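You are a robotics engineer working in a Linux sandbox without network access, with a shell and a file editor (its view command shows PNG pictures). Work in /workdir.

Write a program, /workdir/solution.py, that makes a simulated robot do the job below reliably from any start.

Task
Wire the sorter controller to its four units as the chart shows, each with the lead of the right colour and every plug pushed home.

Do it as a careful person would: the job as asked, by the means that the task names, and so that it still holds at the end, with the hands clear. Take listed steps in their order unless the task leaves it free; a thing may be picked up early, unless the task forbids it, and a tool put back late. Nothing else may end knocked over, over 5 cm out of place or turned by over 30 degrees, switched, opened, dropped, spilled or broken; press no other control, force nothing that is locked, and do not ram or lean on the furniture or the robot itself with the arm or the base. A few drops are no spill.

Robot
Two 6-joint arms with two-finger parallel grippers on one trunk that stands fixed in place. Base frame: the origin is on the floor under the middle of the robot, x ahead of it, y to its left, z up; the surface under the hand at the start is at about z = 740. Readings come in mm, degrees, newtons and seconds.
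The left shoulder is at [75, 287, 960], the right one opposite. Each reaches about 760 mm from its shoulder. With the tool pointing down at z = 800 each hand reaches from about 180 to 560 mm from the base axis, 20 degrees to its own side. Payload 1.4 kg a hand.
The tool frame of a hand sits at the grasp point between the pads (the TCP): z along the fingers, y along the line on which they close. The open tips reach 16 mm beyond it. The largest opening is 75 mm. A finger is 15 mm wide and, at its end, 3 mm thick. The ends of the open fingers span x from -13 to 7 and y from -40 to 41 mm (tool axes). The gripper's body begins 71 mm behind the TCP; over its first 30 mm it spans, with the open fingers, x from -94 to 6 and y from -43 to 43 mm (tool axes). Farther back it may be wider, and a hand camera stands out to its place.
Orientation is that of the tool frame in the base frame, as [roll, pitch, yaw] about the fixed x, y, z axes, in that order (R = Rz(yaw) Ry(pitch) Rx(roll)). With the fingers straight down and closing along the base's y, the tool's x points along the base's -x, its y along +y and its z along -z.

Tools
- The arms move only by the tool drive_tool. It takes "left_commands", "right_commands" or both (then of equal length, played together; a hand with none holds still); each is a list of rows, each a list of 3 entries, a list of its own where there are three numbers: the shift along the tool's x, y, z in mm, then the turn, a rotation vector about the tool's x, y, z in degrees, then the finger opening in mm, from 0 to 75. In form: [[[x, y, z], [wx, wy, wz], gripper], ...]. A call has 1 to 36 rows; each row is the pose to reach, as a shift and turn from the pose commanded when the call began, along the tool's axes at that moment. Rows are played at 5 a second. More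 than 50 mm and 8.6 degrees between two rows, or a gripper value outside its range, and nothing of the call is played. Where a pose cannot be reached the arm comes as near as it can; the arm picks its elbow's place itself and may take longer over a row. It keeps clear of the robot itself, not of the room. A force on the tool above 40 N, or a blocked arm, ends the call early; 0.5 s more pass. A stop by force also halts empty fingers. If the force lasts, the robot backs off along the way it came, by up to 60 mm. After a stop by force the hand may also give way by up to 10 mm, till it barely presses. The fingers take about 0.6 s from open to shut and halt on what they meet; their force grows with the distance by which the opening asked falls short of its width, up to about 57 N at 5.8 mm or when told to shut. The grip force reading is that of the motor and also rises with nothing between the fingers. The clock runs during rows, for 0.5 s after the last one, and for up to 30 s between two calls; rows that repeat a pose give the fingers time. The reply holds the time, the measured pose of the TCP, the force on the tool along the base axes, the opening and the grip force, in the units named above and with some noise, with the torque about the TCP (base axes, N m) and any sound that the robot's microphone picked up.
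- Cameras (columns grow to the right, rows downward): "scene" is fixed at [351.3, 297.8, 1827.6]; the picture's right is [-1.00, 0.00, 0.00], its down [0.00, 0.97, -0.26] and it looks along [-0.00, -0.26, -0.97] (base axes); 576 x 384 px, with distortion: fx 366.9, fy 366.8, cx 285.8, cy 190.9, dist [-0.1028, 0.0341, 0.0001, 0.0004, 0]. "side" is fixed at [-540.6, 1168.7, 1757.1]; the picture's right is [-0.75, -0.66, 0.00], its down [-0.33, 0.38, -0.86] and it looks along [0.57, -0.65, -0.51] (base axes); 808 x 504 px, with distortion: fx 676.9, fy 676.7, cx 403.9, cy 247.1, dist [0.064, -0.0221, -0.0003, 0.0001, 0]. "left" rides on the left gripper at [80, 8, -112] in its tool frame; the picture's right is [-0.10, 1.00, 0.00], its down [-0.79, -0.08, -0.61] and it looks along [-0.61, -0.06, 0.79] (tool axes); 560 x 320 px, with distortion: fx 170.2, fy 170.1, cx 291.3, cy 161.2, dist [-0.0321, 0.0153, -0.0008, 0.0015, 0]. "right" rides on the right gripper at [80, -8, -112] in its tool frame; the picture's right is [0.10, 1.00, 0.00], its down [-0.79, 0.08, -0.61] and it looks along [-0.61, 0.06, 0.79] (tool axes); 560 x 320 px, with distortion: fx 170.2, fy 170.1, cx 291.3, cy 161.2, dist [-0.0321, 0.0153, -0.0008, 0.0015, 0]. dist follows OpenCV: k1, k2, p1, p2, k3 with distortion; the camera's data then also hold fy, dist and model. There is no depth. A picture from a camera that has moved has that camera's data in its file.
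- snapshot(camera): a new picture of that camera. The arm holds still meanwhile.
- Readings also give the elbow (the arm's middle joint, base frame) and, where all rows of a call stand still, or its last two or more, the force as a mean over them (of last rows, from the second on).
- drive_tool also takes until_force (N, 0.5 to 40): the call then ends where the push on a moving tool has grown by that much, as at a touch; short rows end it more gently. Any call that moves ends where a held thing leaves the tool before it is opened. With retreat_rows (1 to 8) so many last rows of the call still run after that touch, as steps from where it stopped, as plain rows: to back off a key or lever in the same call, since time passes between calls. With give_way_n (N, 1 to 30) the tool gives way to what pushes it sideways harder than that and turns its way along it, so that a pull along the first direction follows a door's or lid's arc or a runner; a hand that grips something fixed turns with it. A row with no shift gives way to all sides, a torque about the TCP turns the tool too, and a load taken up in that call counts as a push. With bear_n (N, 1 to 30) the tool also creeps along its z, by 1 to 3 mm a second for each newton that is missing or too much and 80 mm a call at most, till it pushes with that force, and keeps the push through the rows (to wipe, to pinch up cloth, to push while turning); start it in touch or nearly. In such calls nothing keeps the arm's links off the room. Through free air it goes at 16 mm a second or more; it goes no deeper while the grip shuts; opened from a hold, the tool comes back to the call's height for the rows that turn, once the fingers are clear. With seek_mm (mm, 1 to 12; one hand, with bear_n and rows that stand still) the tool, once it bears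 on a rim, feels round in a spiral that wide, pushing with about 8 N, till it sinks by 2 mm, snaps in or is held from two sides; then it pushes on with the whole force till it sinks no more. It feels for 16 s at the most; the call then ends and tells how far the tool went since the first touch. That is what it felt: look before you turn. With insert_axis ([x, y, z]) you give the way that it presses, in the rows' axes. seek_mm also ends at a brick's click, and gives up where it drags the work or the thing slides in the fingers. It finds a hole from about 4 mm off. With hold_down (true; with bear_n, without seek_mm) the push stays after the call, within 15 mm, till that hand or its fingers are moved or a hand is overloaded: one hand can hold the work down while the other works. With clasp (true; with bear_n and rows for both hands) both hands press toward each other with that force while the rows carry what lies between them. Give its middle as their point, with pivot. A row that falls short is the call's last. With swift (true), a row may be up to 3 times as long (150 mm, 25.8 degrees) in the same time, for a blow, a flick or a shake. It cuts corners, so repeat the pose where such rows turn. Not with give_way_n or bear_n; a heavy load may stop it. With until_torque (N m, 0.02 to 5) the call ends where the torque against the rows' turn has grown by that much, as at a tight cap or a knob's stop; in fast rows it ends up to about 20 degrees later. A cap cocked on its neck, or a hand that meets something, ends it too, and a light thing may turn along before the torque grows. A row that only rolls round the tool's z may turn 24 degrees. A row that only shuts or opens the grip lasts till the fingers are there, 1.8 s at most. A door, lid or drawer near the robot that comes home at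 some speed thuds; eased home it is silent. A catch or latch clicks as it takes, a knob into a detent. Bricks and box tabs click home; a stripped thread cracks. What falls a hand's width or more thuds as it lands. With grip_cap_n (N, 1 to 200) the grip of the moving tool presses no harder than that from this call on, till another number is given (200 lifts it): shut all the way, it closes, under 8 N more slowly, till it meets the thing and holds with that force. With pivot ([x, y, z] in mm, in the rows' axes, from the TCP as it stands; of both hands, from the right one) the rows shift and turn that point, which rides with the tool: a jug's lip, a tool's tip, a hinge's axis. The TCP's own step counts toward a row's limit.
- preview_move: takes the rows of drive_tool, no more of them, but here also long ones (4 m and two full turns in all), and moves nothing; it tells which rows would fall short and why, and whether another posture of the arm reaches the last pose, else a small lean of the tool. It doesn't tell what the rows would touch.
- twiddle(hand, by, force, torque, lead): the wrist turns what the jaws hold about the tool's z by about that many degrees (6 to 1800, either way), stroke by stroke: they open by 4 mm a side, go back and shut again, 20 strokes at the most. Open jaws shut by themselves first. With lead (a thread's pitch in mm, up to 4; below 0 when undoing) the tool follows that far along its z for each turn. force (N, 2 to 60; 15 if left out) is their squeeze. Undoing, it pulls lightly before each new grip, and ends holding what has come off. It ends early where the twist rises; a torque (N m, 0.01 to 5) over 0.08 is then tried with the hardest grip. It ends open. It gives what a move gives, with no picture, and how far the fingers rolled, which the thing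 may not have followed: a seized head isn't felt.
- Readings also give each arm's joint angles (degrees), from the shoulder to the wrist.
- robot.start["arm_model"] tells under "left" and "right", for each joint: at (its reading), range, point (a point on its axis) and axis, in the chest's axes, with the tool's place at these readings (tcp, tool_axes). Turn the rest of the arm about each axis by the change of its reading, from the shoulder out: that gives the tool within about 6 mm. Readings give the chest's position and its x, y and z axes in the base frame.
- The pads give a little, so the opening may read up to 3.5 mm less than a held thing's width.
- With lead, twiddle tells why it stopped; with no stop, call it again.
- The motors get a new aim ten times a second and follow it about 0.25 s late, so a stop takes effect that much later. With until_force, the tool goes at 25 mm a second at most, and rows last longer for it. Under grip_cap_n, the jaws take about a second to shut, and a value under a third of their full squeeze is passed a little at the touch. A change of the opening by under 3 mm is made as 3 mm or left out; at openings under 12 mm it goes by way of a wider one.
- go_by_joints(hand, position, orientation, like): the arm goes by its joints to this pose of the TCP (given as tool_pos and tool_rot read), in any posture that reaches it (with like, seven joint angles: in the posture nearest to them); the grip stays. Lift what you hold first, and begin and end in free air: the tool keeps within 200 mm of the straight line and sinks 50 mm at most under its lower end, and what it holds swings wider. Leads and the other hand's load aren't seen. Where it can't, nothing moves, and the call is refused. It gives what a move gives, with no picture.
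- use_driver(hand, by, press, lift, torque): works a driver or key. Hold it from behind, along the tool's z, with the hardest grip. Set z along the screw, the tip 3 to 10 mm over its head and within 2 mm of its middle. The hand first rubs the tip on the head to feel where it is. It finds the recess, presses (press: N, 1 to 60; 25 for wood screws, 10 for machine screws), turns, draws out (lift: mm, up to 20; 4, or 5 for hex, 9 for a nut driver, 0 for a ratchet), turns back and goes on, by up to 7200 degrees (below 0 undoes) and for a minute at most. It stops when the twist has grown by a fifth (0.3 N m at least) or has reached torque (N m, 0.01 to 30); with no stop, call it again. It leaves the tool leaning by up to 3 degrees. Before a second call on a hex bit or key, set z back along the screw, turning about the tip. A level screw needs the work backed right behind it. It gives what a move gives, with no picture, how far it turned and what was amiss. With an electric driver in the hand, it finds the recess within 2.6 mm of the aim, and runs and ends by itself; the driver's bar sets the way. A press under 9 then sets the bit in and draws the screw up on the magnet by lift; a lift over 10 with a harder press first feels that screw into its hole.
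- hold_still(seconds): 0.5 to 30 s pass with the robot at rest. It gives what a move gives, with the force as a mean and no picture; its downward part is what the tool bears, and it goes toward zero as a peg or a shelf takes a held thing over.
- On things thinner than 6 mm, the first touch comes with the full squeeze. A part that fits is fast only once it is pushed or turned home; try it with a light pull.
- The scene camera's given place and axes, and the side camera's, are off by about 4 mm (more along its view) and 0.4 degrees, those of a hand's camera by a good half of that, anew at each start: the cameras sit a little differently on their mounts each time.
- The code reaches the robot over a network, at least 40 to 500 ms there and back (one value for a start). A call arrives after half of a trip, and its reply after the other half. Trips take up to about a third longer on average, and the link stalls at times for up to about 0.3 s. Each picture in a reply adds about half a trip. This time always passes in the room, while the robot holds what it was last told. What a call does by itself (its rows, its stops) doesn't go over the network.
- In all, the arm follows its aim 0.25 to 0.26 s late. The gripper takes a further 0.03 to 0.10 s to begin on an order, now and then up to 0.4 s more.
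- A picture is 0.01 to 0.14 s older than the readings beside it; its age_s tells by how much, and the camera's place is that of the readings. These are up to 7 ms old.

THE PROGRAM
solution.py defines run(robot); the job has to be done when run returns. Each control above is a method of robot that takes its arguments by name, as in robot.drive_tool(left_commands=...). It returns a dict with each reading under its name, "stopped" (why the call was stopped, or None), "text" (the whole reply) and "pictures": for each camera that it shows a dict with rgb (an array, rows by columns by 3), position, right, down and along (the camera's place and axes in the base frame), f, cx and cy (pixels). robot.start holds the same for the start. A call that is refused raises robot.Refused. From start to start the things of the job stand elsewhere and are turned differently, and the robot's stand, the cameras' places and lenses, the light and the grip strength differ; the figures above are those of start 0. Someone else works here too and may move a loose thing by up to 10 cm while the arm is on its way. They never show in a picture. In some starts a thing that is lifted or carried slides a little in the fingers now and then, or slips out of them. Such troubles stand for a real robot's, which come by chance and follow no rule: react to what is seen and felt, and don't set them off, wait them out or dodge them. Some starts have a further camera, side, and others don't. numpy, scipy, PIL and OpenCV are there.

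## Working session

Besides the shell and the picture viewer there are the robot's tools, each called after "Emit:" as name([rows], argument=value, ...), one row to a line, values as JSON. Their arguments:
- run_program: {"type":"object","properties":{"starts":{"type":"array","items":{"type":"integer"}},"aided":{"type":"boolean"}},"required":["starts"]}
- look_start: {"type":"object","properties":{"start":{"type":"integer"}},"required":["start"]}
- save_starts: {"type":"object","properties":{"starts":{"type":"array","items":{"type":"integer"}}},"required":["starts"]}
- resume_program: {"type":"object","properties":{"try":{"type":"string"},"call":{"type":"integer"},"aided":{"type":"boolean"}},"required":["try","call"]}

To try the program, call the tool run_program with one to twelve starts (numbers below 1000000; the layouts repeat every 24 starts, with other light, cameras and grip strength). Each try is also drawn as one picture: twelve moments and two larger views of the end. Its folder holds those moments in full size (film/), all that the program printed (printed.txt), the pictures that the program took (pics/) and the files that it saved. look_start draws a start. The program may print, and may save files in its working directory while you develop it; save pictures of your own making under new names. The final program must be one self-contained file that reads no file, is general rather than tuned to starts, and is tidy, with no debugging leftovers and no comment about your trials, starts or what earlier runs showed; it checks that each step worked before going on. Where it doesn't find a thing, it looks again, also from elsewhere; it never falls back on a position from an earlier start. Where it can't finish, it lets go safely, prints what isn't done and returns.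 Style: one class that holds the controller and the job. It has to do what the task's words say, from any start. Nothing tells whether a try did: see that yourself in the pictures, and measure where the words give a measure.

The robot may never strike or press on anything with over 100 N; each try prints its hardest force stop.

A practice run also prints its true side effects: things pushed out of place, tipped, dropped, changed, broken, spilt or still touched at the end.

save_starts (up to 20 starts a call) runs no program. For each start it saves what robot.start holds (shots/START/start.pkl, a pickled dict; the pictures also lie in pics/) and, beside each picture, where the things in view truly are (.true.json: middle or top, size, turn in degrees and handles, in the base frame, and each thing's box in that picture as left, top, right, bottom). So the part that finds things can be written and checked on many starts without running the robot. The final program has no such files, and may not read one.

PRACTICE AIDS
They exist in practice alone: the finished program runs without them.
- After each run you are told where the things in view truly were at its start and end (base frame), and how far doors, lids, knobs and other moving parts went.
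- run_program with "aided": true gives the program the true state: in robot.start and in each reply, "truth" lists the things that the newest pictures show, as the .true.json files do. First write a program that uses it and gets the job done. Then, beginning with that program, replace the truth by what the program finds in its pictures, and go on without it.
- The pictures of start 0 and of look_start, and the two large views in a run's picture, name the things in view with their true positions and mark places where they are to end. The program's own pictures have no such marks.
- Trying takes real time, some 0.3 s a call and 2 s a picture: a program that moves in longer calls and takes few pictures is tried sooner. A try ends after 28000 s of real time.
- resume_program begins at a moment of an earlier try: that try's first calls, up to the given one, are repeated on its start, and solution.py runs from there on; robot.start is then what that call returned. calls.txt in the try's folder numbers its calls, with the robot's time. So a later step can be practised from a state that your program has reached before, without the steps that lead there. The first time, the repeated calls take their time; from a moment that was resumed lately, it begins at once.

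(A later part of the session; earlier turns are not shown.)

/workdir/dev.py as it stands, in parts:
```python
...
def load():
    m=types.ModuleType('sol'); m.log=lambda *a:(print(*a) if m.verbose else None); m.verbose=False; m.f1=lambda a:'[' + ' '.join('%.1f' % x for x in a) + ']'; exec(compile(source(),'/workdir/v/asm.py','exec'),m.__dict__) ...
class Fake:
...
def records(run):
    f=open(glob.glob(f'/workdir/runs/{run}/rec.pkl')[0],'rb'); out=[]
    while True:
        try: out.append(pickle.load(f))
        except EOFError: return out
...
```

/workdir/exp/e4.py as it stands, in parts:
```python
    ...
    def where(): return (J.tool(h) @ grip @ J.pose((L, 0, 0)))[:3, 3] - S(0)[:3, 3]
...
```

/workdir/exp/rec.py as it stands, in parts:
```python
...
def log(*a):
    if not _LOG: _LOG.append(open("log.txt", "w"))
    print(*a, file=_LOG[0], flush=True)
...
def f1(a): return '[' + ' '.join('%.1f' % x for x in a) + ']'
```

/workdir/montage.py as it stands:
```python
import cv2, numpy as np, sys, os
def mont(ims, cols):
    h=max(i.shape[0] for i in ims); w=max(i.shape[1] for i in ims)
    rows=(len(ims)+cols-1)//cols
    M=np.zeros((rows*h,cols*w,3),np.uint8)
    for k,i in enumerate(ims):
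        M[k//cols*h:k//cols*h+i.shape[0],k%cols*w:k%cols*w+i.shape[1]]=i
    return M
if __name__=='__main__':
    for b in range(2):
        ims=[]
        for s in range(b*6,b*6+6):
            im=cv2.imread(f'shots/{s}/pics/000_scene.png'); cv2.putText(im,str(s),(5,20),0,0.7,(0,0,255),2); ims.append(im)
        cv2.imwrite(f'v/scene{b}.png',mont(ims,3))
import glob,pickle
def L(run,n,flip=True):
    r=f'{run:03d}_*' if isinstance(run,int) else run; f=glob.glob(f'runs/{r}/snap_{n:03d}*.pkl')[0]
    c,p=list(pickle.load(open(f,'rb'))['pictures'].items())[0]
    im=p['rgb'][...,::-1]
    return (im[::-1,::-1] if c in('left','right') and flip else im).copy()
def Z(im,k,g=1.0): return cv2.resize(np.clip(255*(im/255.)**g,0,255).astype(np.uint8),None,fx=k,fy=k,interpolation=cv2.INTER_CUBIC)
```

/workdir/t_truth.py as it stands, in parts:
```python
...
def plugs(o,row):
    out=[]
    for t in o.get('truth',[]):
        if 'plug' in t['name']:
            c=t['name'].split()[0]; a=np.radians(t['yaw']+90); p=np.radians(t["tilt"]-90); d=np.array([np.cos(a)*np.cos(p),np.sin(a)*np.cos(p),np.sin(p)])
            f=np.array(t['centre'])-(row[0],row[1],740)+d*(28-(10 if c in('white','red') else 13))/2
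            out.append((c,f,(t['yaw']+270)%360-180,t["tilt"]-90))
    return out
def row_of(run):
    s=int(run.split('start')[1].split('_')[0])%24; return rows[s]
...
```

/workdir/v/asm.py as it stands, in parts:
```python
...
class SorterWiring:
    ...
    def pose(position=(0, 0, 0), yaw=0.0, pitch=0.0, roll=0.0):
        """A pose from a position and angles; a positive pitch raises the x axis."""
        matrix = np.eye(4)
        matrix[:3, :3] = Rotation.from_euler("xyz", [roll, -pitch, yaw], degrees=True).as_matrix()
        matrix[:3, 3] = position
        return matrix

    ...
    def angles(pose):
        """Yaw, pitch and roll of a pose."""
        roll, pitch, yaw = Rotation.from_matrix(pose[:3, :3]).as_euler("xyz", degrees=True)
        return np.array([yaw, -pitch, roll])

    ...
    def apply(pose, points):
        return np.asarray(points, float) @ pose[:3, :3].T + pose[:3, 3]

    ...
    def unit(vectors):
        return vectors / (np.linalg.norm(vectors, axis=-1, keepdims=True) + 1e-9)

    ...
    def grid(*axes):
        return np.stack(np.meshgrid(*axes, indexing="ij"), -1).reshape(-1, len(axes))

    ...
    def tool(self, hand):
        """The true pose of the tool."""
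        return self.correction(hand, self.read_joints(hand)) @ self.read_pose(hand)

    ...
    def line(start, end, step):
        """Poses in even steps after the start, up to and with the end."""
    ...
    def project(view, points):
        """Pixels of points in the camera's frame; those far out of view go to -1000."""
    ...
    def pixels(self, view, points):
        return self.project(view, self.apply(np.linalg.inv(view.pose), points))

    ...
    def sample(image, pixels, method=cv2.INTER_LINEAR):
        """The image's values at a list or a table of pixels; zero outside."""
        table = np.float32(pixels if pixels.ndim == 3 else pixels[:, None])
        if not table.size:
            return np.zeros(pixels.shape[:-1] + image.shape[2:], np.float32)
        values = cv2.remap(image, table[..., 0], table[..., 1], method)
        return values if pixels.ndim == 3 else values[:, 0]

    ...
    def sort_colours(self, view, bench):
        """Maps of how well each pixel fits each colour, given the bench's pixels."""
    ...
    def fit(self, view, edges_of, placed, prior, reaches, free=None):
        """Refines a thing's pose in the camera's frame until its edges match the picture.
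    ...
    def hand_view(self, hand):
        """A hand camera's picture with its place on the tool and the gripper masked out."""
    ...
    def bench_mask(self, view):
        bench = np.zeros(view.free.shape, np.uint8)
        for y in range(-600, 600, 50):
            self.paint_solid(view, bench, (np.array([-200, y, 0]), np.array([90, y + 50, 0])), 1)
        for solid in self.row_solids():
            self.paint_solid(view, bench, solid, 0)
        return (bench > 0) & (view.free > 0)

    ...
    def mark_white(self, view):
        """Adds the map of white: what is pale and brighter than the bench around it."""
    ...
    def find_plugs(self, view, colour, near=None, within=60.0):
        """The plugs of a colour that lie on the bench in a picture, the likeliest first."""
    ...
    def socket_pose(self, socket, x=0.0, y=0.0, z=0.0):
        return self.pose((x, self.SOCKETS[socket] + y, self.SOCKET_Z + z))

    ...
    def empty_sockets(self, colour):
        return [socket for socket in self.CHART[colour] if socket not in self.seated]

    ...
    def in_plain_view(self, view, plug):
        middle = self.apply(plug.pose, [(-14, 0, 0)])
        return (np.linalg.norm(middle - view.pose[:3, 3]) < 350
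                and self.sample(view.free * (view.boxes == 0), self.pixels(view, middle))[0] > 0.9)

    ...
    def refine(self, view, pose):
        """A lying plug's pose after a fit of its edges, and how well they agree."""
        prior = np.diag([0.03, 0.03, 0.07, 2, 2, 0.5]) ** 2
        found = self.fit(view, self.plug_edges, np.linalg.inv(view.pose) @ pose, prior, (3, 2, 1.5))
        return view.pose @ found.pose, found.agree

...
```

View /workdir/v/lays.png

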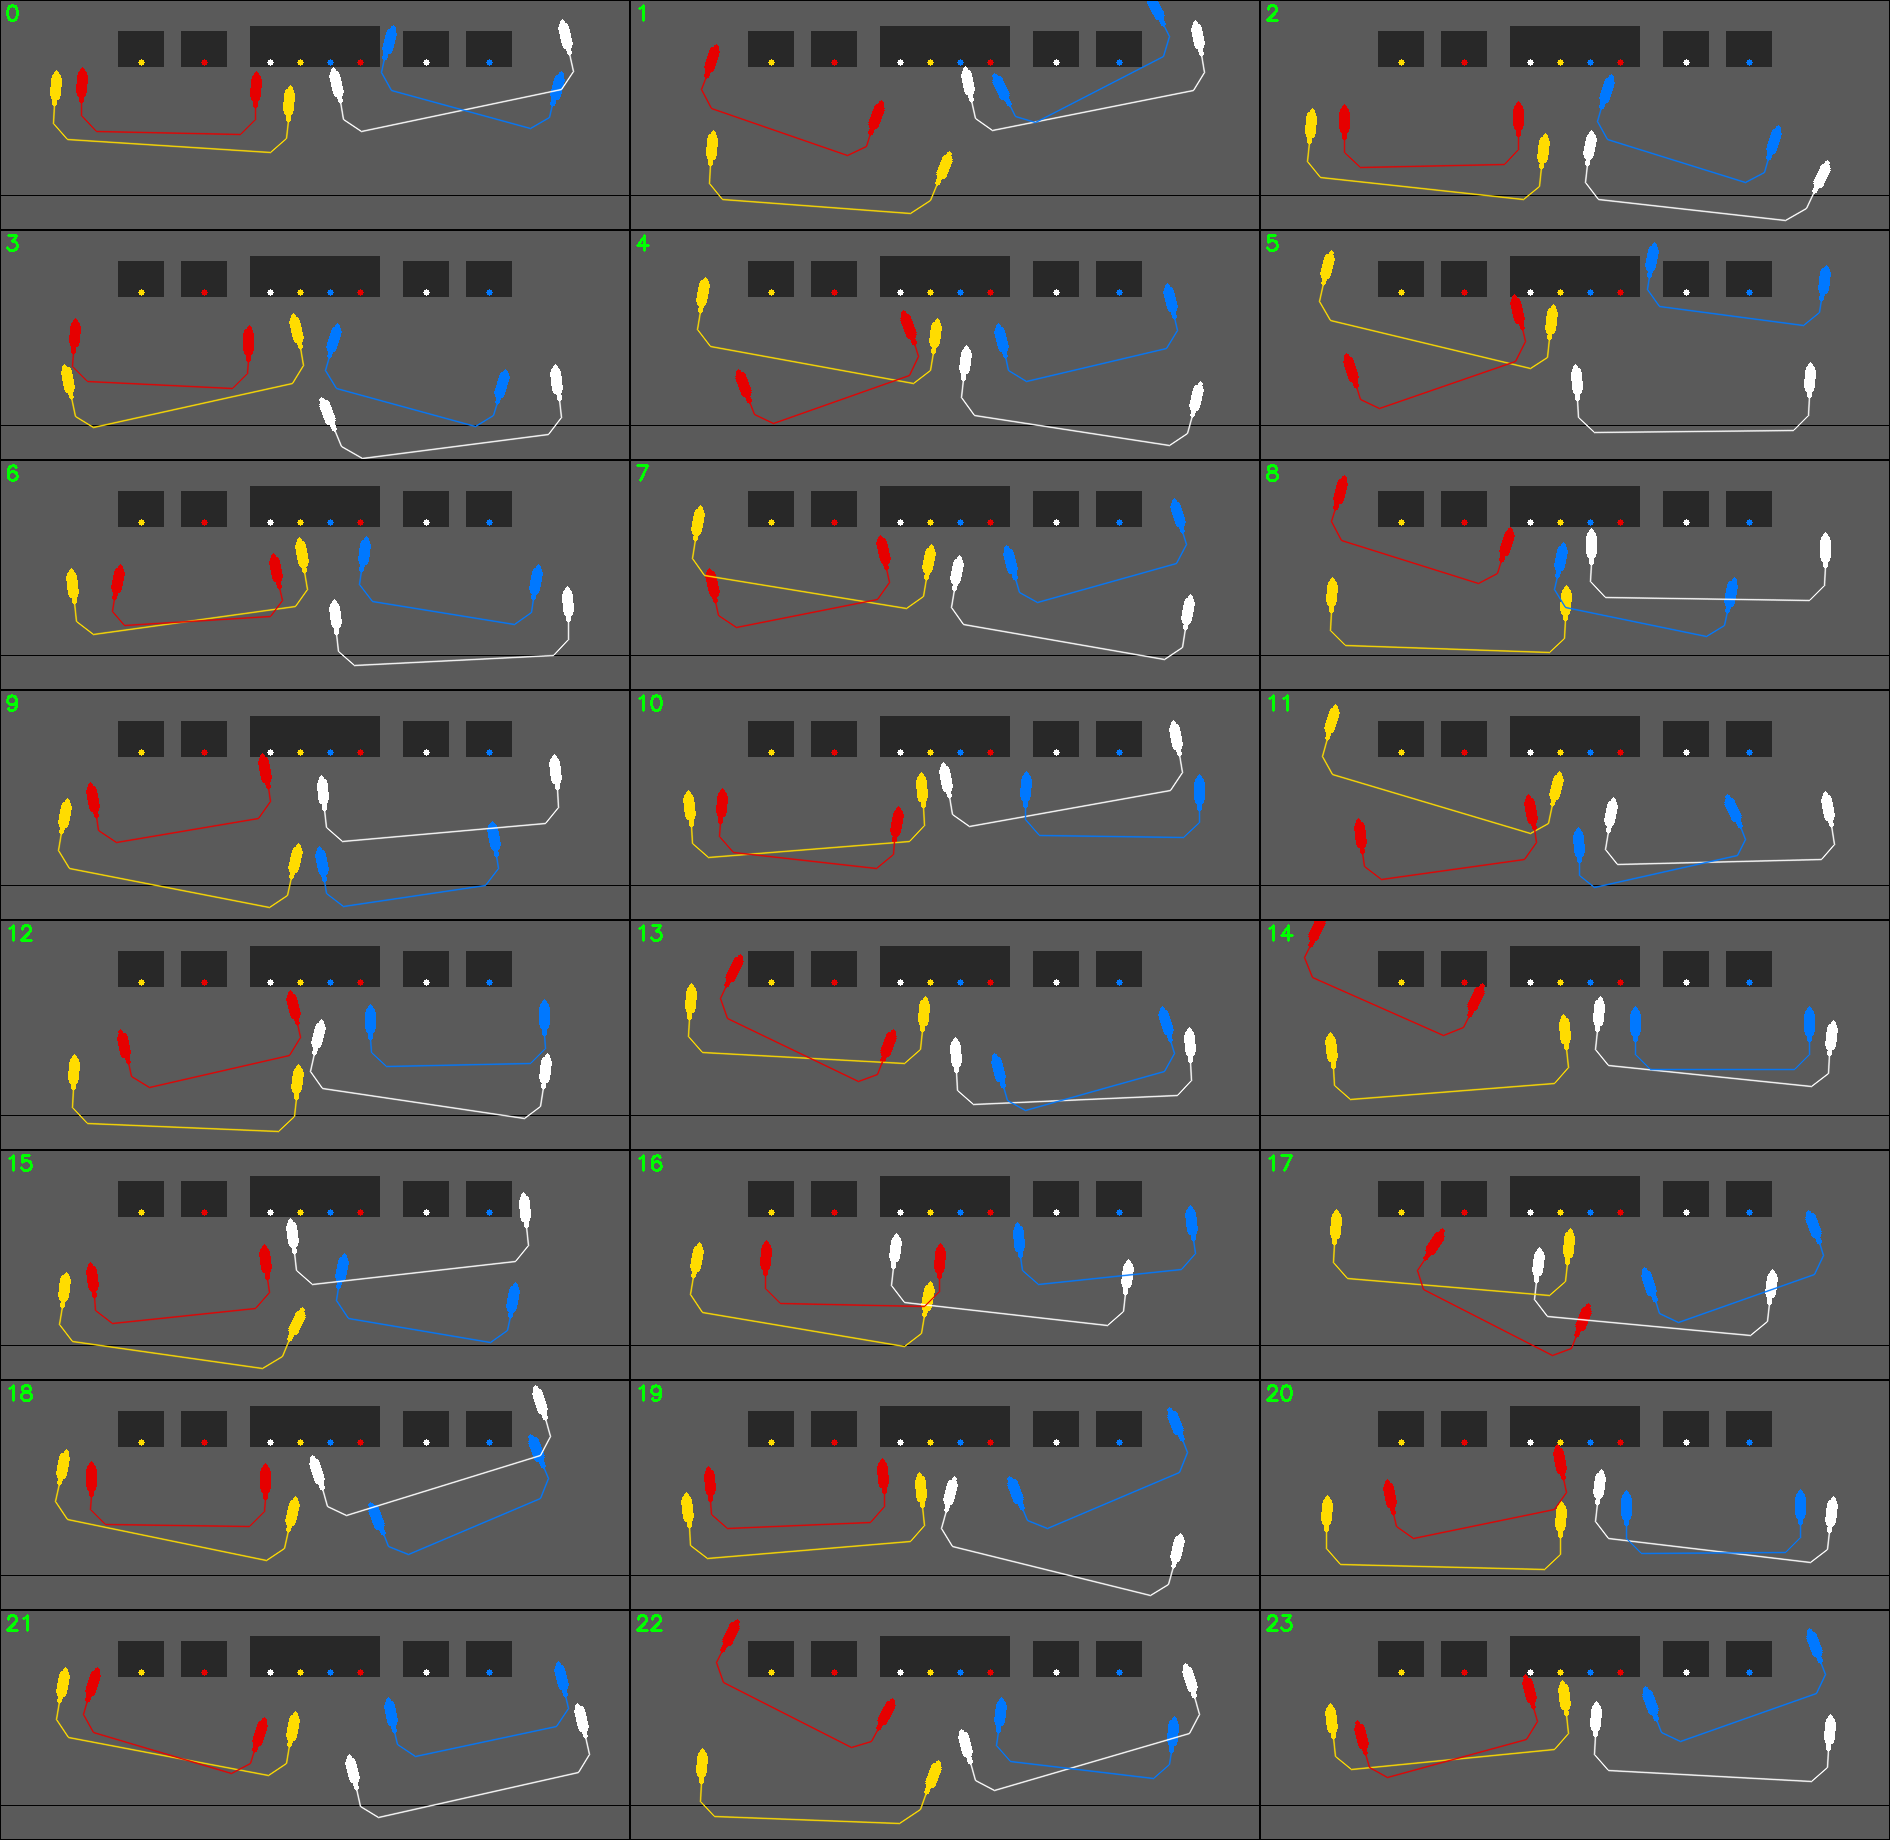

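```bash
cd /workdir && cat > t_depth.py <<'E'
"""true depth of the plugs that are in sockets, whenever it changes"""
from t_truth import *
S=load().SorterWiring
for run in sys.argv[1:]:
    R=records(run); row=row_of(run); print(run)
    for s,y in S.SOCKETS.items():
        last=None; out=[]
        for n,(name,kw,o) in enumerate(R):
            if isinstance(o,str): continue
            for c,f,a,p in plugs(o,row):
                if s in S.CHART[c] and abs(f[1]-y)<4 and abs(f[2]-38)<4 and f[0]>-7.5:
                    k=(round(f[0]*2)/2,)
                    if k!=last or o.get('heard'): out.append('%d:%.1f(%d,%d)%s'%(n,f[0],a,p,'*'+o['heard'] if o.get('heard') and n<(first if last else n)+4 else '')); first=first if last else n; last=k
        print('  ',s,*[x for i,x in enumerate(out) if i==0 or '*' in x or x.split(':')[1].split('(')[0]!=out[i-1].split(':')[1].split('(')[0]])
E
python3 t_depth.py 013_start0 013_start20 013_start7 013_start12; python3 - <<'E'
import json,glob
from dev import *
R=records('013_start20')
print([t for t in R[215][2]['truth'] if 'plug' in t['name']][:2])
E
ls runs/013_start20/pics | head; cat runs/013_start20/pics/$(ls runs/013_start20/pics | grep true | tail -1) | head -c 900
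```

```text
013_start0
   SENSOR 122:0.5(0,0)*snap
   GATES 144:-0.0(0,1)*snap
   A 210:-0.0(0,1)*snap 233:0.0(0,0)
   B 28:-0.5(0,0)*snap
   C 99:-0.5(0,2)*snap
   D 50:0.0(0,0)*snap 61:-1.2(0,12) 64:-2.1(0,7) 99:-2.0(0,4)
   BELT 167:-7.3(0,15) 168:-7.2(1,13) 233:-1.0(0,1)
   COUNTER 255:-4.5(0,1) 256:-0.5(0,0)*snap
013_start20
   SENSOR 208:-4.5(-1,-3) 209:-2.5(-1,-4)
   GATES 185:-0.0(0,1)*snap
   A 52:-6.1(0,7) 53:-5.1(0,7) 54:-7.0(0,5) 62:-5.0(0,6) 264:-6.1(1,-10)
   B 29:-3.5(0,-1) 30:-0.5(0,-2)*snap 103:-2.7(13,-3) 124:-2.5(6,-1)
   C 87:-0.5(0,1)*snap
   D 289:-7.0(-1,2) 290:-1.0(0,2)*snap
   BELT 124:0.0(0,0)*snap 290:-0.0(1,0)
   COUNTER 237:-4.5(2,0) 238:-0.5(1,1)*snap
013_start7
   SENSOR 157:0.5(0,1)*snap
   GATES
   A 51:-1.0(0,3)*snap
   B 29:0.5(0,0)*snap 30:-0.5(0,0) 91:-1.7(12,2) 93:-2.5(6,2)
   C 74:-4.5(0,1) 75:-0.5(1,0)*snap 105:-3.7(12,-6)
   D 112:-0.0(0,1)*snap
   BELT 134:0.0(0,0)*snap
   COUNTER 248:-0.5(0,-1)*snap
013_start12
   SENSOR
   GATES
   A 53:-0.0(0,1)*snap 76:0.0(0,0) 92:-1.0(0,4) 94:-2.6(21,2) 95:-4.0(2,1)
   B 31:0.5(0,1)*snap 32:-0.5(0,0) 105:-1.6(9,1) 106:-1.5(5,1)
   C 76:-0.5(0,1)*snap
   D 154:0.0(0,0)*snap 206:-0.0(-1,0) 216:-1.1(-6,5) 224:-2.0(0,4)
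   BELT 206:-0.0(-1,1)*snap 243:0.0(0,0)
   COUNTER 181:-6.5(0,0) 243:-0.5(0,2)
[{'name': 'yellow plug', 'centre': [523.0, 295.0, 779.0], 'size': [16.0, 14.0, 41.0], 'yaw': -91.0, 'tilt': 88, 'foot_top_z': [771.0, 786.0]}, {'name': 'yellow plug', 'centre': [523.0, 29.0, 778.0], 'size': [16.0, 14.0, 41.0], 'yaw': -85.0, 'tilt': 91, 'foot_top_z': [770.0, 785.0]}]
000_left.json
000_left.png
000_right.json
000_right.png
000_scene.json
000_scene.png
000_side.json
000_side.png
001_scene.json
001_scene.pngcat: runs/013_start20/pics/: Is a directory
```

```bash
cd /workdir && cat > views.py <<'E'
"""hand views of recorded runs with the camera poses that the program found, and the truth"""
from dev import *
from t_truth import plugs,row_of
from montage import mont
m=load(); S=m.SorterWiring
def notes(run):
    f=open(f'runs/{run}/notes.pkl','rb'); out=[]
    while True:
        try: out.append(pickle.load(f))
        except EOFError: return out
def views(run,want=lambda n,tip,width:True):
    R=records(run); row=row_of(run); f=Fake(R[0][2]); J=S(f); looks={n:v for n,t,v in notes(run) if t=='look'}; known={}
    for n,(name,kw,o) in enumerate(R):
        if isinstance(o,str): continue
        if name!='snapshot' and 't' in o: J.reading=o
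        if n in looks:
            P,T,agree,placed,seated=looks[n][:5]; h=kw['camera']
            if not want(n,S.apply(T,S.FINGERTIP),J.reading[h+'_width']): continue
            f.next=o; v=J.hand_view(h); v.pose=P; v.tool=T; J.seated=list(seated); v.placed=placed
            v.match=types.SimpleNamespace(agree=agree); v.n=n; v.hand=h; v.width=J.reading[h+'_width']
            J.sort_colours(v,J.bench_mask(v)); J.mark_white(v)
            v.truth=[(c,S.pose(p,a,t)) for c,p,a,t in plugs(o,row)]
            yield J,v
def runs(*pats): return sorted(os.path.basename(d) for p in pats for d in glob.glob(f'runs/{p}*'))
E
cat > t_lying.py <<'E'
from views import *
import sys
rows=[]
for run in runs(*sys.argv[1:]):
  for J,v in views(run,lambda n,tip,w:w>20 and tip[2]<60):
    tip=S.apply(v.tool,S.FINGERTIP)
    c,G=min(v.truth,key=lambda t:np.linalg.norm(S.apply(t[1],S.GRIP)-tip))
    loc=S.apply(np.linalg.inv(G),tip)
    if abs(loc[1])>8 or loc[0]<-50 or G[2,3]>8: continue
    P,a=J.refine(v,G); D=np.linalg.inv(G)@P
    rows.append(('wyrb'.index(c[0]),0 if tip[2]>32 else 1 if tip[2]>10 else 2,*D[:3,3],*S.angles(D)[:2],a))
A=np.array(rows)
for c in range(4):
  for k in range(3):
    B=A[(A[:,0]==c)&(A[:,1]==k)]; print('wyrb'[c],k,len(B),B[:,2:].mean(0),B[:,2:].std(0))
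E
python3 t_lying.py 013
```

```text
w 0 10 [ 0.8   0.08  0.13 -0.15 -0.28  0.72] [0.64 0.57 0.11 0.83 0.38 0.17]
w 1 10 [ 0.79 -0.55  0.09 -1.14 -0.38  0.72] [0.58 1.18 0.15 1.54 0.61 0.08]
w 2 16 [ 0.82 -0.42  0.23 -0.75 -0.6   0.68] [0.74 0.86 0.22 1.51 0.8  0.13]
y 0 6 [ 0.95 -0.1  -0.09  0.88  0.67  0.8 ] [0.93 0.33 0.13 0.7  0.22 0.1 ]
y 1 6 [ 1.19 -0.12 -0.08  0.5   1.01  0.64] [0.87 0.25 0.08 0.84 0.49 0.07]
y 2 6 [ 0.83  0.06 -0.06 -0.97 -0.07  0.83] [0.64 0.89 0.25 0.95 0.56 0.07]
r 0 6 [ 0.76 -0.09 -0.16  0.04 -0.16  0.84] [0.71 0.44 0.15 0.48 0.38 0.15]
r 1 10 [ 1.89  0.61  0.   -0.03  0.06  0.88] [0.51 0.81 0.24 0.56 0.65 0.08]
r 2 8 [ 1.56  0.42  0.05 -0.21 -0.36  0.89] [0.51 0.63 0.24 0.91 0.64 0.06]
b 0 9 [ 0.98 -0.35 -0.07 -0.12  0.46  0.84] [0.42 0.45 0.15 0.89 0.37 0.2 ]
b 1 9 [ 1.46 -0.46  0.03 -0.4   0.94  0.86] [0.75 0.79 0.15 0.63 0.54 0.11]
b 2 14 [ 1.12 -0.3   0.04 -0.29  0.37  0.84] [0.73 0.55 0.29 0.88 0.34 0.09]
```

```bash
cd /workdir && cat > t_grip.py <<'E'
from views import *
import sys
def cases(pats):
    out=[]
    for run in runs(*pats):
        N=notes(run); G={n:P for n,t,P in N if t=='grip'}; prev=None
        for J,v in views(run,lambda n,tip,w:n in G):
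            P=G[v.n]; c,T=min(v.truth,key=lambda t:np.linalg.norm(t[1][:3,3]-P[:3,3]))
            if P[2,3]>20 and prev is not None:
                for k in('colours','places','depth','brightness','pale'): setattr(v,k,None)
                out.append((run,J,v,prev,c,T))
            if P[2,3]<20: prev=np.linalg.inv(v.tool)@P
    return out
def score(J,v,pose):
    """contrast along the three cross edges"""
    y=np.array([-6.,-5,-4,4,5,6]); res=[]
    for x,z,ys in((-0.4,6.6,np.linspace(-5,5,6)),(-27.6,6.6,y),(-27.6,-6.6,y)):
        pts=np.c_[np.full(6,x),ys,np.full(6,z)]
        px=J.project(v,J.apply(pose,pts)); d=J.unit(px[-1]-px[0])[::-1]*(-1,1)
        res.append(np.linalg.norm((J.sample(v.tone,px+.8*d,cv2.INTER_CUBIC)-J.sample(v.tone,px-.8*d,cv2.INTER_CUBIC)).mean(0)))
    return np.array(res)
if __name__=='__main__':
  for run,J,v,grip,c,T in cases(sys.argv[1:]):
    out=[]
    for p in(-14,-7,0,7,14,21):
        for z in (0,) if p<10 else (0,-2.5):
            st=grip@S.pose((-14,0,z),0,p)@S.pose((14,0,0))
            f=J.fit(v,J.plug_edges,np.linalg.inv(v.on_tool)@st,np.diag([0.01,0.06,0.01,1,1.2,1.5])**2,(2.5,2,1.5),np.ones_like(v.free))
            W=v.pose@f.pose; out.append((S.angles(W)[1],W[2,3]-T[2,3],f.agree,score(J,v,f.pose)))
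    u=[o for i,o in enumerate(out) if all(abs(o[0]-q[0])>1.5 or abs(o[1]-q[1])>.7 for q in out[:i])]
    print(run[9:],v.n,c[0],'%d:'%round(S.angles(T)[1]),*['%.0f/%.0f a%.2f(%d %d %d)'%(o[0],o[1],o[2],*(100*o[3])) for o in sorted(u,key=lambda o:-o[2])[:4]],sep='  ')
E
python3 t_grip.py 013
```

```text
0  23  y  -1:  13/5 a0.82(20 5 25)  -1/-1 a0.72(6 10 30)  -4/-1 a0.70(6 6 14)  6/2 a0.65(1 5 27)
0  45  r  -2:  -2/-1 a0.75(12 5 37)  1/-0 a0.72(12 6 23)  14/1 a0.69(11 0 3)  21/1 a0.63(12 2 2)
0  94  b  -1:  -3/-1 a0.85(10 5 47)  12/5 a0.78(3 3 45)  -15/-3 a0.77(1 1 3)  20/6 a0.74(3 1 1)
0  117  y  0:  1/0 a0.83(14 8 24)  -1/-0 a0.83(12 8 25)  -15/-3 a0.67(4 2 3)  16/6 a0.66(8 3 20)
0  139  r  2:  -1/-1 a0.85(11 6 37)  -15/-4 a0.68(2 1 1)  12/4 a0.67(0 2 30)  13/0 a0.63(11 2 3)
0  162  w  17:  15/1 a0.88(14 8 7)  21/2 a0.81(10 7 2)  -7/-0 a0.78(14 5 1)  1/0 a0.74(14 7 0)
0  172  w  18:  16/1 a0.97(31 10 19)  26/4 a0.81(3 5 18)  -3/-0 a0.72(32 5 4)  27/6 a0.62(10 10 1)
0  205  w  0:  -0/-0 a0.78(4 15 9)  -3/-1 a0.66(2 14 9)  19/6 a0.60(1 1 6)  13/4 a0.60(1 0 6)
0  228  w  2:  1/-2 a0.82(12 19 15)  -6/-5 a0.75(3 19 14)  -12/-7 a0.64(1 12 14)  14/-0 a0.55(12 2 0)
0  250  b  1:  -5/0 a0.82(4 7 34)  0/3 a0.82(6 8 35)  -12/-3 a0.77(3 4 36)  9/3 a0.71(6 3 5)
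12  24  y  -1:  -9/-3 a0.84(11 2 4)  20/6 a0.79(18 0 7)  -13/-4 a0.68(1 1 5)  -2/-2 a0.66(10 12 7)
12  48  w  -1:  -12/-4 a0.95(5 6 14)  -1/0 a0.92(15 10 14)  6/1 a0.74(16 7 1)  18/2 a0.65(13 1 4)
12  71  b  0:  -3/-1 a0.91(12 11 35)  2/0 a0.79(3 5 30)  10/4 a0.71(1 10 34)  -15/-3 a0.57(0 1 3)
12  149  r  0:  -0/-1 a0.80(9 5 56)  -2/-2 a0.78(8 5 59)  5/-0 a0.75(9 1 16)  -12/-6 a0.71(3 5 61)
12  176  b  1:  14/5 a0.77(21 5 31)  -0/-1 a0.75(2 2 32)  2/-0 a0.74(2 2 30)  10/3 a0.71(4 7 30)
12  185  b  1:  9/2 a0.83(27 8 26)  6/1 a0.74(3 7 26)  -10/-4 a0.73(2 1 4)  0/-1 a0.69(2 1 27)
12  201  w  1:  -15/-3 a0.91(2 0 11)  6/3 a0.77(15 5 0)  20/5 a0.71(15 2 0)  12/4 a0.71(15 3 0)
12  236  b  1:  -0/-1 a0.80(7 4 34)  -2/-1 a0.75(7 9 30)  6/1 a0.75(3 5 32)  14/5 a0.66(4 3 33)
20  24  y  -1:  -2/-1 a0.75(7 8 7)  0/-0 a0.73(7 7 9)  16/6 a0.69(18 0 7)  21/1 a0.61(7 1 2)
20  47  w  10:  7/-0 a0.94(5 17 13)  11/0 a0.92(5 8 5)  10/1 a0.83(2 16 11)  4/-2 a0.82(0 16 13)
20  57  w  11:  8/0 a0.91(1 19 8)  13/1 a0.84(1 7 4)  20/4 a0.80(0 8 8)  12/2 a0.80(0 20 4)
20  82  b  0:  20/7 a0.73(15 1 32)  -1/-1 a0.72(19 14 36)  2/-0 a0.71(17 5 24)  -14/-4 a0.68(0 1 4)
20  119  w  -1:  -2/-0 a0.65(11 11 13)  2/0 a0.63(11 2 6)  12/1 a0.54(11 3 0)  -15/-3 a0.50(1 2 3)
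20  146  w  3:  2/-0 a0.86(17 16 14)  6/1 a0.80(12 9 3)  -10/-2 a0.73(0 18 4)  16/1 a0.60(16 1 0)
20  180  r  0:  -2/-0 a0.78(13 5 45)  18/7 a0.70(2 1 33)  12/5 a0.64(1 3 36)  21/2 a0.64(12 1 1)
20  203  y  -3:  -1/-1 a0.77(12 7 33)  13/0 a0.66(13 1 1)  13/4 a0.64(12 1 30)  20/1 a0.56(12 2 1)
20  232  b  -1:  -12/-5 a0.92(1 4 31)  -2/-1 a0.76(4 4 31)  12/4 a0.71(13 0 30)  6/2 a0.68(5 3 31)
20  258  w  -11:  -14/-2 a0.82(24 8 20)  -9/0 a0.82(6 3 20)  -2/1 a0.72(8 11 5)  5/1 a0.55(7 4 4)
20  285  r  2:  -1/1 a0.71(9 5 31)  12/2 a0.62(9 3 5)  12/6 a0.59(0 2 28)  22/3 a0.53(9 2 0)
7  24  y  1:  2/1 a0.75(7 9 19)  15/6 a0.74(12 4 18)  17/7 a0.71(11 3 16)  -4/-1 a0.64(6 7 20)
7  46  w  4:  21/7 a0.64(6 1 5)  -7/-1 a0.63(4 5 2)  2/-0 a0.60(4 14 4)  13/4 a0.57(0 2 5)
7  69  b  -1:  -3/-1 a0.94(6 3 32)  -12/-5 a0.86(3 3 31)  15/6 a0.79(14 2 32)  17/7 a0.75(14 1 30)
7  106  r  -1:  -3/-1 a0.79(7 10 23)  10/4 a0.71(7 13 23)  5/2 a0.67(8 6 24)  -16/-3 a0.59(1 4 0)
7  129  w  -1:  -0/0 a0.83(20 9 10)  6/1 a0.74(20 3 0)  -7/-0 a0.69(19 5 2)  12/4 a0.67(1 3 5)
7  152  y  -3:  -15/-2 a0.82(3 7 15)  -5/2 a0.81(12 7 17)  21/7 a0.73(8 0 2)  11/3 a0.68(12 2 2)
7  243  b  -2:  0/0 a0.74(4 2 24)  -11/-5 a0.61(3 3 26)  4/2 a0.58(1 2 24)  22/2 a0.56(4 2 0)
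```

```bash
cd /workdir && cat > t_grip2.py <<'E'
from t_grip import *
import pickle
def slide(self,view,grip,dbg=None):
    placed=np.linalg.inv(view.on_tool)@grip
    eye=np.linalg.inv(placed)[:3,3]
    heights=np.arange(-26,30,0.25)
    def contrast(ys):
        pts=self.grid([-28],ys,heights)
        prof=self.sample(view.tone,self.project(view,self.apply(placed,pts)),cv2.INTER_CUBIC).reshape(len(ys),-1,3).mean(0)
        return np.pad(np.linalg.norm(prof[6:]-prof[:-6],axis=1),3)
    mid=contrast(np.arange(-4,4.1,2)); L,Rr=contrast([-6.3,-5.5]),contrast([5.5,6.3]); side=(L+Rr)/2
    pitch,drop=self.grid(np.arange(-20,25.1,1),np.arange(-3,8.1,.25)).T
    c,s=np.cos(np.radians(pitch)),np.sin(np.radians(pitch))
    ts=[]
    for x,z in((13.6,6.6),(-13.6,6.6),(-13.6,-6.6)):
        X=-14+c*x-s*z; Z=s*x+c*z-drop
        ts.append(eye[2]+(Z-eye[2])*(-28-eye[0])/(X-eye[0]))
    e=[np.interp(t,heights,p) for t,p in zip(ts,(mid,side,side))]
    inner=[np.max(np.where((heights>lo[:,None]+2)&(heights<hi[:,None]-2),p,0),1) for hi,lo,p in((ts[0],ts[1],mid),(ts[1],ts[2],np.minimum(L,Rr)))]
    sc=sum(np.log(x+.02) for x in e)-sum(np.log(x+.03) for x in inner)
    sc=sc-np.minimum(np.hypot(pitch/6,drop/1.5),PRI)*.5-np.maximum(0,-drop-1)*.4
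    k=sc.argmax()
    far=np.abs(pitch-pitch[k])>6
    return grip@self.pose((-14,0,-drop[k]),0,pitch[k])@self.pose((14,0,0)),(pitch[k],drop[k],sc[k],sc[k]-sc[far].max(),*[100*x[k] for x in e+inner])
PRI=1.5
if __name__=='__main__':
  err=[]
  for run,J,v,grip,c,T in cases(sys.argv[1:]):
    fits=[J.fit(v,J.plug_edges,np.linalg.inv(v.on_tool)@grip@S.pose((0,y,0)),np.diag([0.01,0.005,0.01,.3,1.2,.3])**2,(2.5,2,1.5),np.ones_like(v.free)) for y in(0,-2.2,2.2)]
    g=v.on_tool@max(fits,key=lambda f:f.agree).pose
    g,info=slide(J,v,g); W=v.tool@g; d=S.angles(W)[1]-S.angles(T)[1]; err.append((d,*(S.apply(W,(10,0,0))-S.apply(T,(10,0,0)))))
    print(run[9:],v.n,c[0],'%d:'%round(S.angles(T)[1]),m.f1(err[-1]),m.f1(info),'BAD' if abs(d)>4 else '')
  print(np.mean(err,0),np.std(err,0))
E
python3 t_grip2.py 013
```

```text
0 23 y -1: [-18.8 2.6 0.2 -12.9] [-20.0 4.2 0.4 0.3 9.9 13.0 32.5 0.0 3.4] BAD
0 45 r -2: [-0.6 3.5 -0.3 -0.9] [-2.0 -0.2 0.6 1.2 13.7 8.5 39.6 2.5 2.9] 
0 94 b -1: [-0.7 1.3 0.3 -0.3] [-1.0 0.0 0.5 0.6 9.5 9.6 46.0 3.0 3.3] 
0 117 y 0: [-0.4 0.4 0.4 -0.0] [0.0 0.0 0.0 1.0 14.9 10.5 25.9 4.8 4.5] 
0 139 r 2: [-1.9 2.7 0.7 -1.2] [0.0 0.0 0.4 1.0 13.5 8.8 38.9 3.5 4.3] 
0 162 w 17: [-31.2 -2.8 -0.2 -5.5] [-14.0 -1.2 -0.4 1.6 16.4 15.5 9.9 0.0 5.2] BAD
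0 172 w 18: [-30.1 -1.7 -0.0 -5.6] [-16.0 -0.5 0.2 0.6 36.3 16.1 8.3 0.0 6.2] BAD
0 205 w 0: [-18.5 0.4 0.5 -12.5] [-19.0 4.5 -0.0 0.5 11.7 18.8 8.6 0.0 2.0] BAD
0 228 w 2: [-19.4 -0.0 0.7 -13.9] [-18.0 3.0 0.6 0.7 16.1 21.8 11.6 0.0 2.1] BAD
0 250 b 1: [-20.3 -7.4 0.2 -9.6] [-19.0 3.5 -0.2 0.3 11.0 4.4 37.3 0.0 3.6] BAD
12 24 y -1: [-17.9 8.3 -0.2 -14.6] [-19.0 6.2 0.1 1.2 12.8 10.7 25.2 0.0 4.2] BAD
12 48 w -1: [-0.2 -0.1 -0.4 0.3] [-1.0 -0.2 -0.8 0.0 15.0 16.2 15.2 9.2 5.9] 
12 71 b 0: [-1.3 2.6 0.3 -0.9] [-1.0 0.0 0.3 0.5 13.3 10.4 35.6 2.4 5.8] 
12 149 r 0: [-1.1 3.7 0.2 -0.9] [-1.0 -0.5 0.5 0.3 10.9 8.2 62.8 3.8 3.6] 
12 176 b 1: [11.7 2.1 0.2 6.3] [10.0 -2.0 -0.3 0.7 22.5 6.1 32.4 2.9 1.7] BAD
12 185 b 1: [8.0 2.7 1.0 3.7] [6.0 -1.0 0.4 1.1 27.7 7.0 27.5 3.4 1.7] BAD
12 201 w 1: [-9.6 -2.7 1.0 -2.6] [-8.0 -1.0 -2.1 0.1 4.2 13.3 6.0 0.0 6.4] BAD
12 236 b 1: [-2.3 3.4 -1.6 -1.3] [-1.0 0.0 0.5 0.5 8.8 11.1 35.9 1.6 3.4] 
20 24 y -1: [-16.9 1.9 0.5 -11.5] [-18.0 3.8 -0.1 0.8 9.7 17.7 22.3 0.0 7.1] BAD
20 47 w 10: [-30.1 -1.3 -0.4 -18.6] [-20.0 7.0 -1.0 0.5 17.8 10.5 8.2 0.0 7.7] BAD
20 57 w 11: [-30.0 -0.8 0.2 -18.6] [-20.0 7.2 -1.1 1.1 18.0 13.9 4.9 0.0 7.5] BAD
20 82 b 0: [-1.0 2.5 -0.4 -0.9] [-1.0 0.0 1.6 1.6 21.1 15.4 38.1 2.1 2.6] 
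20 119 w -1: [0.7 1.4 0.5 0.2] [0.0 0.0 0.1 1.0 12.8 13.6 11.5 2.9 1.8] 
20 146 w 3: [-0.9 -1.7 1.1 -0.3] [-3.0 0.5 1.2 1.0 20.7 17.6 15.0 0.0 2.9] 
20 180 r 0: [-1.4 1.6 0.9 -0.6] [-1.0 0.0 1.2 1.1 15.2 10.2 47.6 2.6 2.4] 
20 203 y -3: [1.3 3.5 0.0 -0.7] [-1.0 -0.5 0.5 0.5 13.3 15.6 28.4 3.8 2.9] 
20 232 b -1: [-1.1 2.3 -0.5 -1.3] [-2.0 -0.2 -0.5 0.0 5.4 6.0 31.5 2.2 2.3] 
20 258 w -11: [-6.3 -2.0 -0.7 -3.0] [-17.0 -1.0 0.5 1.7 28.4 26.6 11.4 0.0 8.1] BAD
20 285 r 2: [-1.8 0.6 0.6 0.7] [0.0 0.0 0.4 0.6 11.3 9.0 33.5 2.2 3.7] 
7 24 y 1: [-9.9 0.4 1.6 -5.2] [-9.0 2.0 -0.7 0.2 8.8 8.2 18.8 0.0 4.4] BAD
7 46 w 4: [-21.9 -1.8 1.1 -13.8] [-18.0 5.2 -0.9 0.3 12.2 15.8 4.7 0.0 3.8] BAD
7 69 b -1: [-16.6 0.5 0.2 -10.6] [-17.0 3.8 -0.4 0.1 5.9 6.8 30.5 0.0 2.5] BAD
7 106 r -1: [-19.8 0.8 1.5 -13.2] [-20.0 4.8 -0.1 0.5 11.3 14.0 22.5 0.0 6.2] BAD
7 129 w -1: [0.4 0.7 0.4 0.1] [0.0 0.0 -0.3 1.0 22.4 12.8 9.4 5.9 3.2] 
7 152 y -3: [-17.5 -2.1 1.5 -8.5] [-19.0 2.5 -0.5 0.2 12.1 7.7 19.0 0.0 4.7] BAD
7 243 b -2: [-16.3 2.2 -0.7 -10.7] [-18.0 3.2 -0.7 0.2 5.8 5.5 28.5 0.0 2.4] BAD
[-9.54  0.78  0.29 -5.25] [11.39  2.63  0.69  6.42]
```

```bash
cd /workdir && cat > t_strip.py <<'E'
from t_grip import *
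ims=[]
for run,J,v,grip,c,T in cases(sys.argv[1:]):
    placed=np.linalg.inv(v.on_tool)@grip; eye=np.linalg.inv(placed)[:3,3]
    zs=np.arange(32,-26,-.2); ys=np.arange(10,-10,-.2)
    pts=J.grid(zs,ys,[-28])[:,::-1]
    im=J.sample(v.tone,J.project(v,J.apply(placed,pts)).reshape(len(zs),len(ys),2),cv2.INTER_CUBIC)
    im=np.uint8(np.clip(im[...,::-1]*300,0,255)).copy()
    for x,z in((-.4,6.6),(-27.6,6.6),(-27.6,-6.6)):
        for P,x0,col in((np.linalg.inv(v.tool@grip)@T,0,(0,255,0)),(np.eye(4),92,(255,0,255))):
            X,_,Z=J.apply(P,(x,0,z)); t=eye[2]+(Z-eye[2])*(-28-eye[0])/(X-eye[0]); r=int((32-t)/.2); cv2.line(im,(x0,r),(x0+8,r),col)
    cv2.putText(im,f'{run[9:]}/{v.n}',(2,12),0,.45,(255,0,255)); cv2.putText(im,'%d'%round(S.angles(T)[1]),(2,285),0,.5,(255,0,255)); ims.append(im)
cv2.imwrite('v/a.png',mont(ims,18))
E
python3 t_strip.py 013
```

```text
(no output)
```

View /workdir/v/a.png

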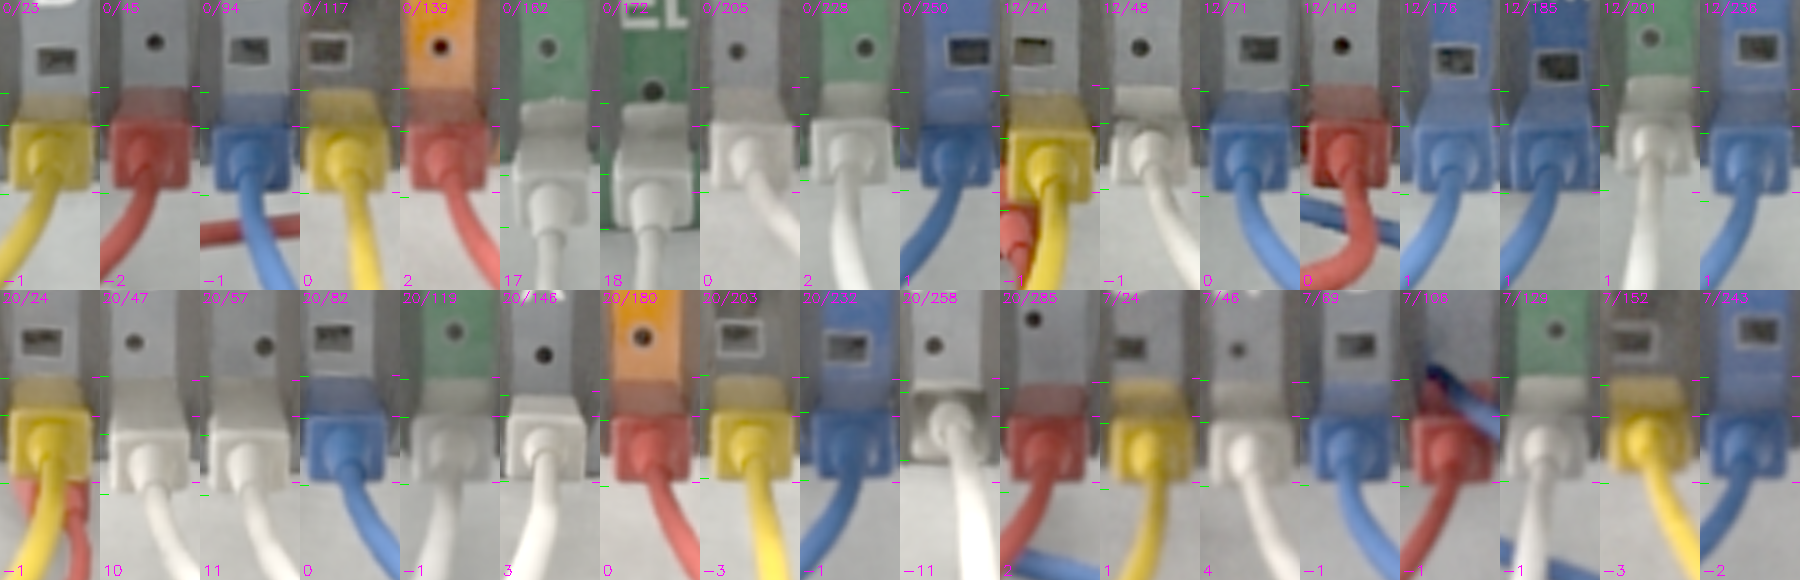

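```bash
cd /workdir && cat > t_grip2.py <<'E'
from t_grip import *
def measure(self,view,grip):
    everywhere=np.ones_like(view.free); to_camera=np.linalg.inv(view.on_tool)
    def fitted(start,prior): return self.fit(view,self.plug_edges,to_camera@start,np.diag(prior)**2,(2.5,2,1.5),everywhere)
    fits=[fitted(grip@self.pose((0,y,0)),[0.01,0.01,0.01,.3,1.2,.5]) for y in(0,-2.2,2.2)]
    grip=grip@self.pose((0,(np.linalg.inv(to_camera@grip)@max(fits,key=lambda f:f.agree).pose)[1,3],0))
    out=[]
    for pitch,rise in((0,0),(0,2.5),(0,-2.5),(-12,0),(-6,0),(6,0),(12,-1),(18,-2)):
        f=fitted(grip@self.pose((0,0,rise),0,pitch),[0.01,0.06,0.01,.7,.7,1.2])
        D=np.linalg.inv(to_camera@grip)@f.pose; c=score(self,view,f.pose)
        sc=np.log(c+.025).sum()+f.agree-0.03*abs(self.angles(D)[1])-.5*max(0,D[2,3]-2)-0.05*abs(D[2,3])
        out.append((sc,self.angles(D)[1],D[2,3],c,view.on_tool@f.pose))
    out.sort(key=lambda o:-o[0]); b=out[0]; alt=[o for o in out if abs(o[1]-b[1])>5]
    return b[4],(b[1],b[2],b[0],b[0]-alt[0][0],*(100*b[3]))
if __name__=='__main__':
  err=[]
  for run,J,v,grip,c,T in cases(sys.argv[1:]):
    g,info=measure(J,v,grip); W=v.tool@g; d=S.angles(W)[1]-S.angles(T)[1]; err.append((d,*(S.apply(W,(10,0,0))-S.apply(T,(10,0,0)))))
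    if abs(d)>2.5 or info[3]<.6 or abs(info[0])>4: print(run[9:],v.n,c[0],'%d:'%round(S.angles(T)[1]),m.f1(err[-1]),m.f1(info),'BAD' if abs(d)>4 else '')
  print(np.mean(err,0),np.std(err,0))
E
python3 t_grip2.py 013
cat > t_seat.py <<'E'
from views import *
import sys
rows=[]
for run in runs(*sys.argv[1:]):
  for J,v in views(run,lambda n,tip,w:tip[2]>60 and n<260):
    for s,y in S.SOCKETS.items():
      for c,G in v.truth:
        if s in S.CHART[c] and abs(G[1,3]-y)<4 and abs(G[2,3]-38)<4 and G[0,3]>-8:
            e=v.pose[:3,3]-S.apply(G,(-14,0,0)); d=np.linalg.norm(e)
            if d>330: continue
            fits=[J.fit(v,J.plug_edges,np.linalg.inv(v.pose)@J.socket_pose(s,x),np.diag([.005,.015,.03,2,.5,.3])**2,(2,1.5)) for x in(0,-3,-6)]
            f=max(fits,key=lambda f:f.agree)
            if f.count<40: continue
            rows.append(('wyrb'.index(c[0]),d,np.degrees(np.arccos(-e[0]/d)),(v.pose@f.pose)[0,3]-G[0,3],f.agree))
A=np.array(rows)
for c in range(4):
  for lo,hi in((0,38),(38,50),(50,90)):
    B=A[(A[:,0]==c)&(A[:,2]>lo)&(A[:,2]<=hi)]
    if len(B): print('wyrb'[c],lo,len(B),B[:,1:].mean(0),B[:,3].std().round(2),np.abs(B[:,3]).max().round(1))
E
python3 t_seat.py 013
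```

```text
0 162 w 17: [-2.7 -2.4 0.3 0.2] [14.5 -1.4 -5.8 0.9 14.5 9.1 7.6] 
0 172 w 18: [-2.3 -1.6 -0.3 0.3] [11.7 -2.2 -4.0 2.0 32.6 10.5 20.7] 
12 176 b 1: [-0.8 2.5 0.3 -0.8] [-2.4 -0.7 -6.1 0.2 3.1 3.3 31.4] 
12 185 b 1: [7.6 2.8 1.0 3.5] [5.7 2.3 -4.3 1.7 26.3 8.4 26.3] BAD
20 47 w 10: [-3.6 -0.0 -0.5 -1.4] [6.5 0.8 -5.4 0.9 4.9 17.1 13.4] 
20 57 w 11: [-3.7 0.1 -0.2 -1.2] [6.3 0.9 -6.2 0.3 1.6 19.8 8.9] 
20 203 y -3: [2.8 3.6 0.0 -0.5] [0.4 0.4 -4.4 3.1 13.3 7.1 33.9] 
20 258 w -11: [-0.9 -1.1 -0.3 0.8] [-11.6 -0.1 -5.8 0.2 7.9 23.0 5.1] 
[-0.46  1.26  0.21 -0.11] [1.96 2.52 0.65 1.25]
w 0 10 [301.66  33.77   0.76   0.85] 0.79 1.8
w 38 25 [266.83  43.93   0.27   0.83] 0.41 1.5
w 50 24 [267.75  57.17   0.39   0.81] 0.33 1.1
y 0 22 [296.03  32.91   0.61   0.88] 0.75 1.9
y 38 19 [256.25  41.8    0.15   0.77] 0.69 1.3
y 50 33 [259.66  57.84   0.4    0.81] 0.63 2.0
r 0 11 [285.73  34.98  -0.06   0.84] 0.4 0.7
r 38 7 [236.93  43.78   0.07   0.81] 0.57 1.1
r 50 18 [271.12  58.98   0.06   0.83] 0.39 0.7
b 0 10 [290.27  34.25  -0.12   0.92] 0.35 0.8
b 38 5 [268.15  43.86   0.09   0.88] 0.33 0.6
b 50 14 [256.75  59.31   0.27   0.87] 0.21 0.7
```

```bash
cd /workdir && cat > t_find.py <<'E'
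from views import *
import sys,time
ims=[]; stat={c:[0,0,0,0] for c in S.CHART}; errs=[]; t0=time.time()
def patch(J,v,P,label):
    u=J.pixels(v,S.apply(P,[(-14,0,0)]))[0]; x,y=int(np.clip(u[0],40,520)),int(np.clip(u[1],30,290))
    im=cv2.resize(np.uint8(255*v.rgb[y-30:y+30,x-40:x+40,::-1]**.8)[::-1,::-1],None,fx=2.5,fy=2.5,interpolation=cv2.INTER_CUBIC)
    cv2.putText(im,label,(2,12),0,.42,(255,0,255)); ims.append(im)
for run in runs(*sys.argv[1:]):
  last=None; seenstate={}
  for J,v in views(run,lambda n,tip,w:tip[2]>70 and w>60):
    tip=S.apply(v.tool,S.FINGERTIP); key=(tuple(np.round(tip[:2]/40)),v.hand,tuple(sorted(tuple(np.round(G[:2,3]/8)) for c,G in v.truth)))
    if key in seenstate: continue
    seenstate[key]=1
    J.seated=[s for s,y in S.SOCKETS.items() for c,G in v.truth if s in S.CHART[c] and abs(G[1,3]-y)<4 and abs(G[2,3]-38)<4 and G[0,3]>-8]+[s for s in J.seated]
    for c in S.CHART:
        if not J.empty_sockets(c): continue
        found=J.find_plugs(v,c); T=[G for cc,G in v.truth if cc==c and 0<G[2,3]<25]
        mid=lambda P:S.apply(P,(-14,0,0))
        for G in T:
            d=np.linalg.norm(mid(G)-v.pose[:3,3])
            if d>300 or not J.in_plain_view(v,types.SimpleNamespace(pose=G)): continue
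            stat[c][0]+=1; near=[p for p in found if np.linalg.norm(mid(p.pose)-mid(G))<20]
            if not near: stat[c][1]+=1; patch(J,v,G,f'MISS {run[9:]}/{v.n}{c[0]} d{d:.0f}'); continue
            D=np.linalg.inv(G)@near[0].pose; a=S.angles(D)[0]
            if abs(a)>25: stat[c][2]+=1; patch(J,v,G,f'YAW{a:.0f} {run[9:]}/{v.n}{c[0]} {near[0].score:.1f}')
            else: errs.append((*S.apply(D,(-14,0,0))+(14,0,0),a,near[0].score))
        for p in found:
            if all(np.linalg.norm(mid(p.pose)-mid(G))>=20 for G in T): stat[c][3]+=1; patch(J,v,p.pose,f'FALSE {run[9:]}/{v.n}{c[0]} {p.score:.1f}')
print('n miss yaw false',stat,np.mean(errs,0),np.std(errs,0),time.time()-t0)
cv2.imwrite('v/a.png',mont(ims[:72],9))
E
python3 t_find.py 013
```

```text
n miss yaw false {'white': [36, 1, 0, 15], 'yellow': [14, 0, 0, 2], 'blue': [33, 0, 0, 1], 'red': [62, 23, 0, 0]} [-0.16  0.15 -0.23 -0.36  1.82] [2.04 1.23 0.91 4.4  0.2 ] 70.65322613716125
```

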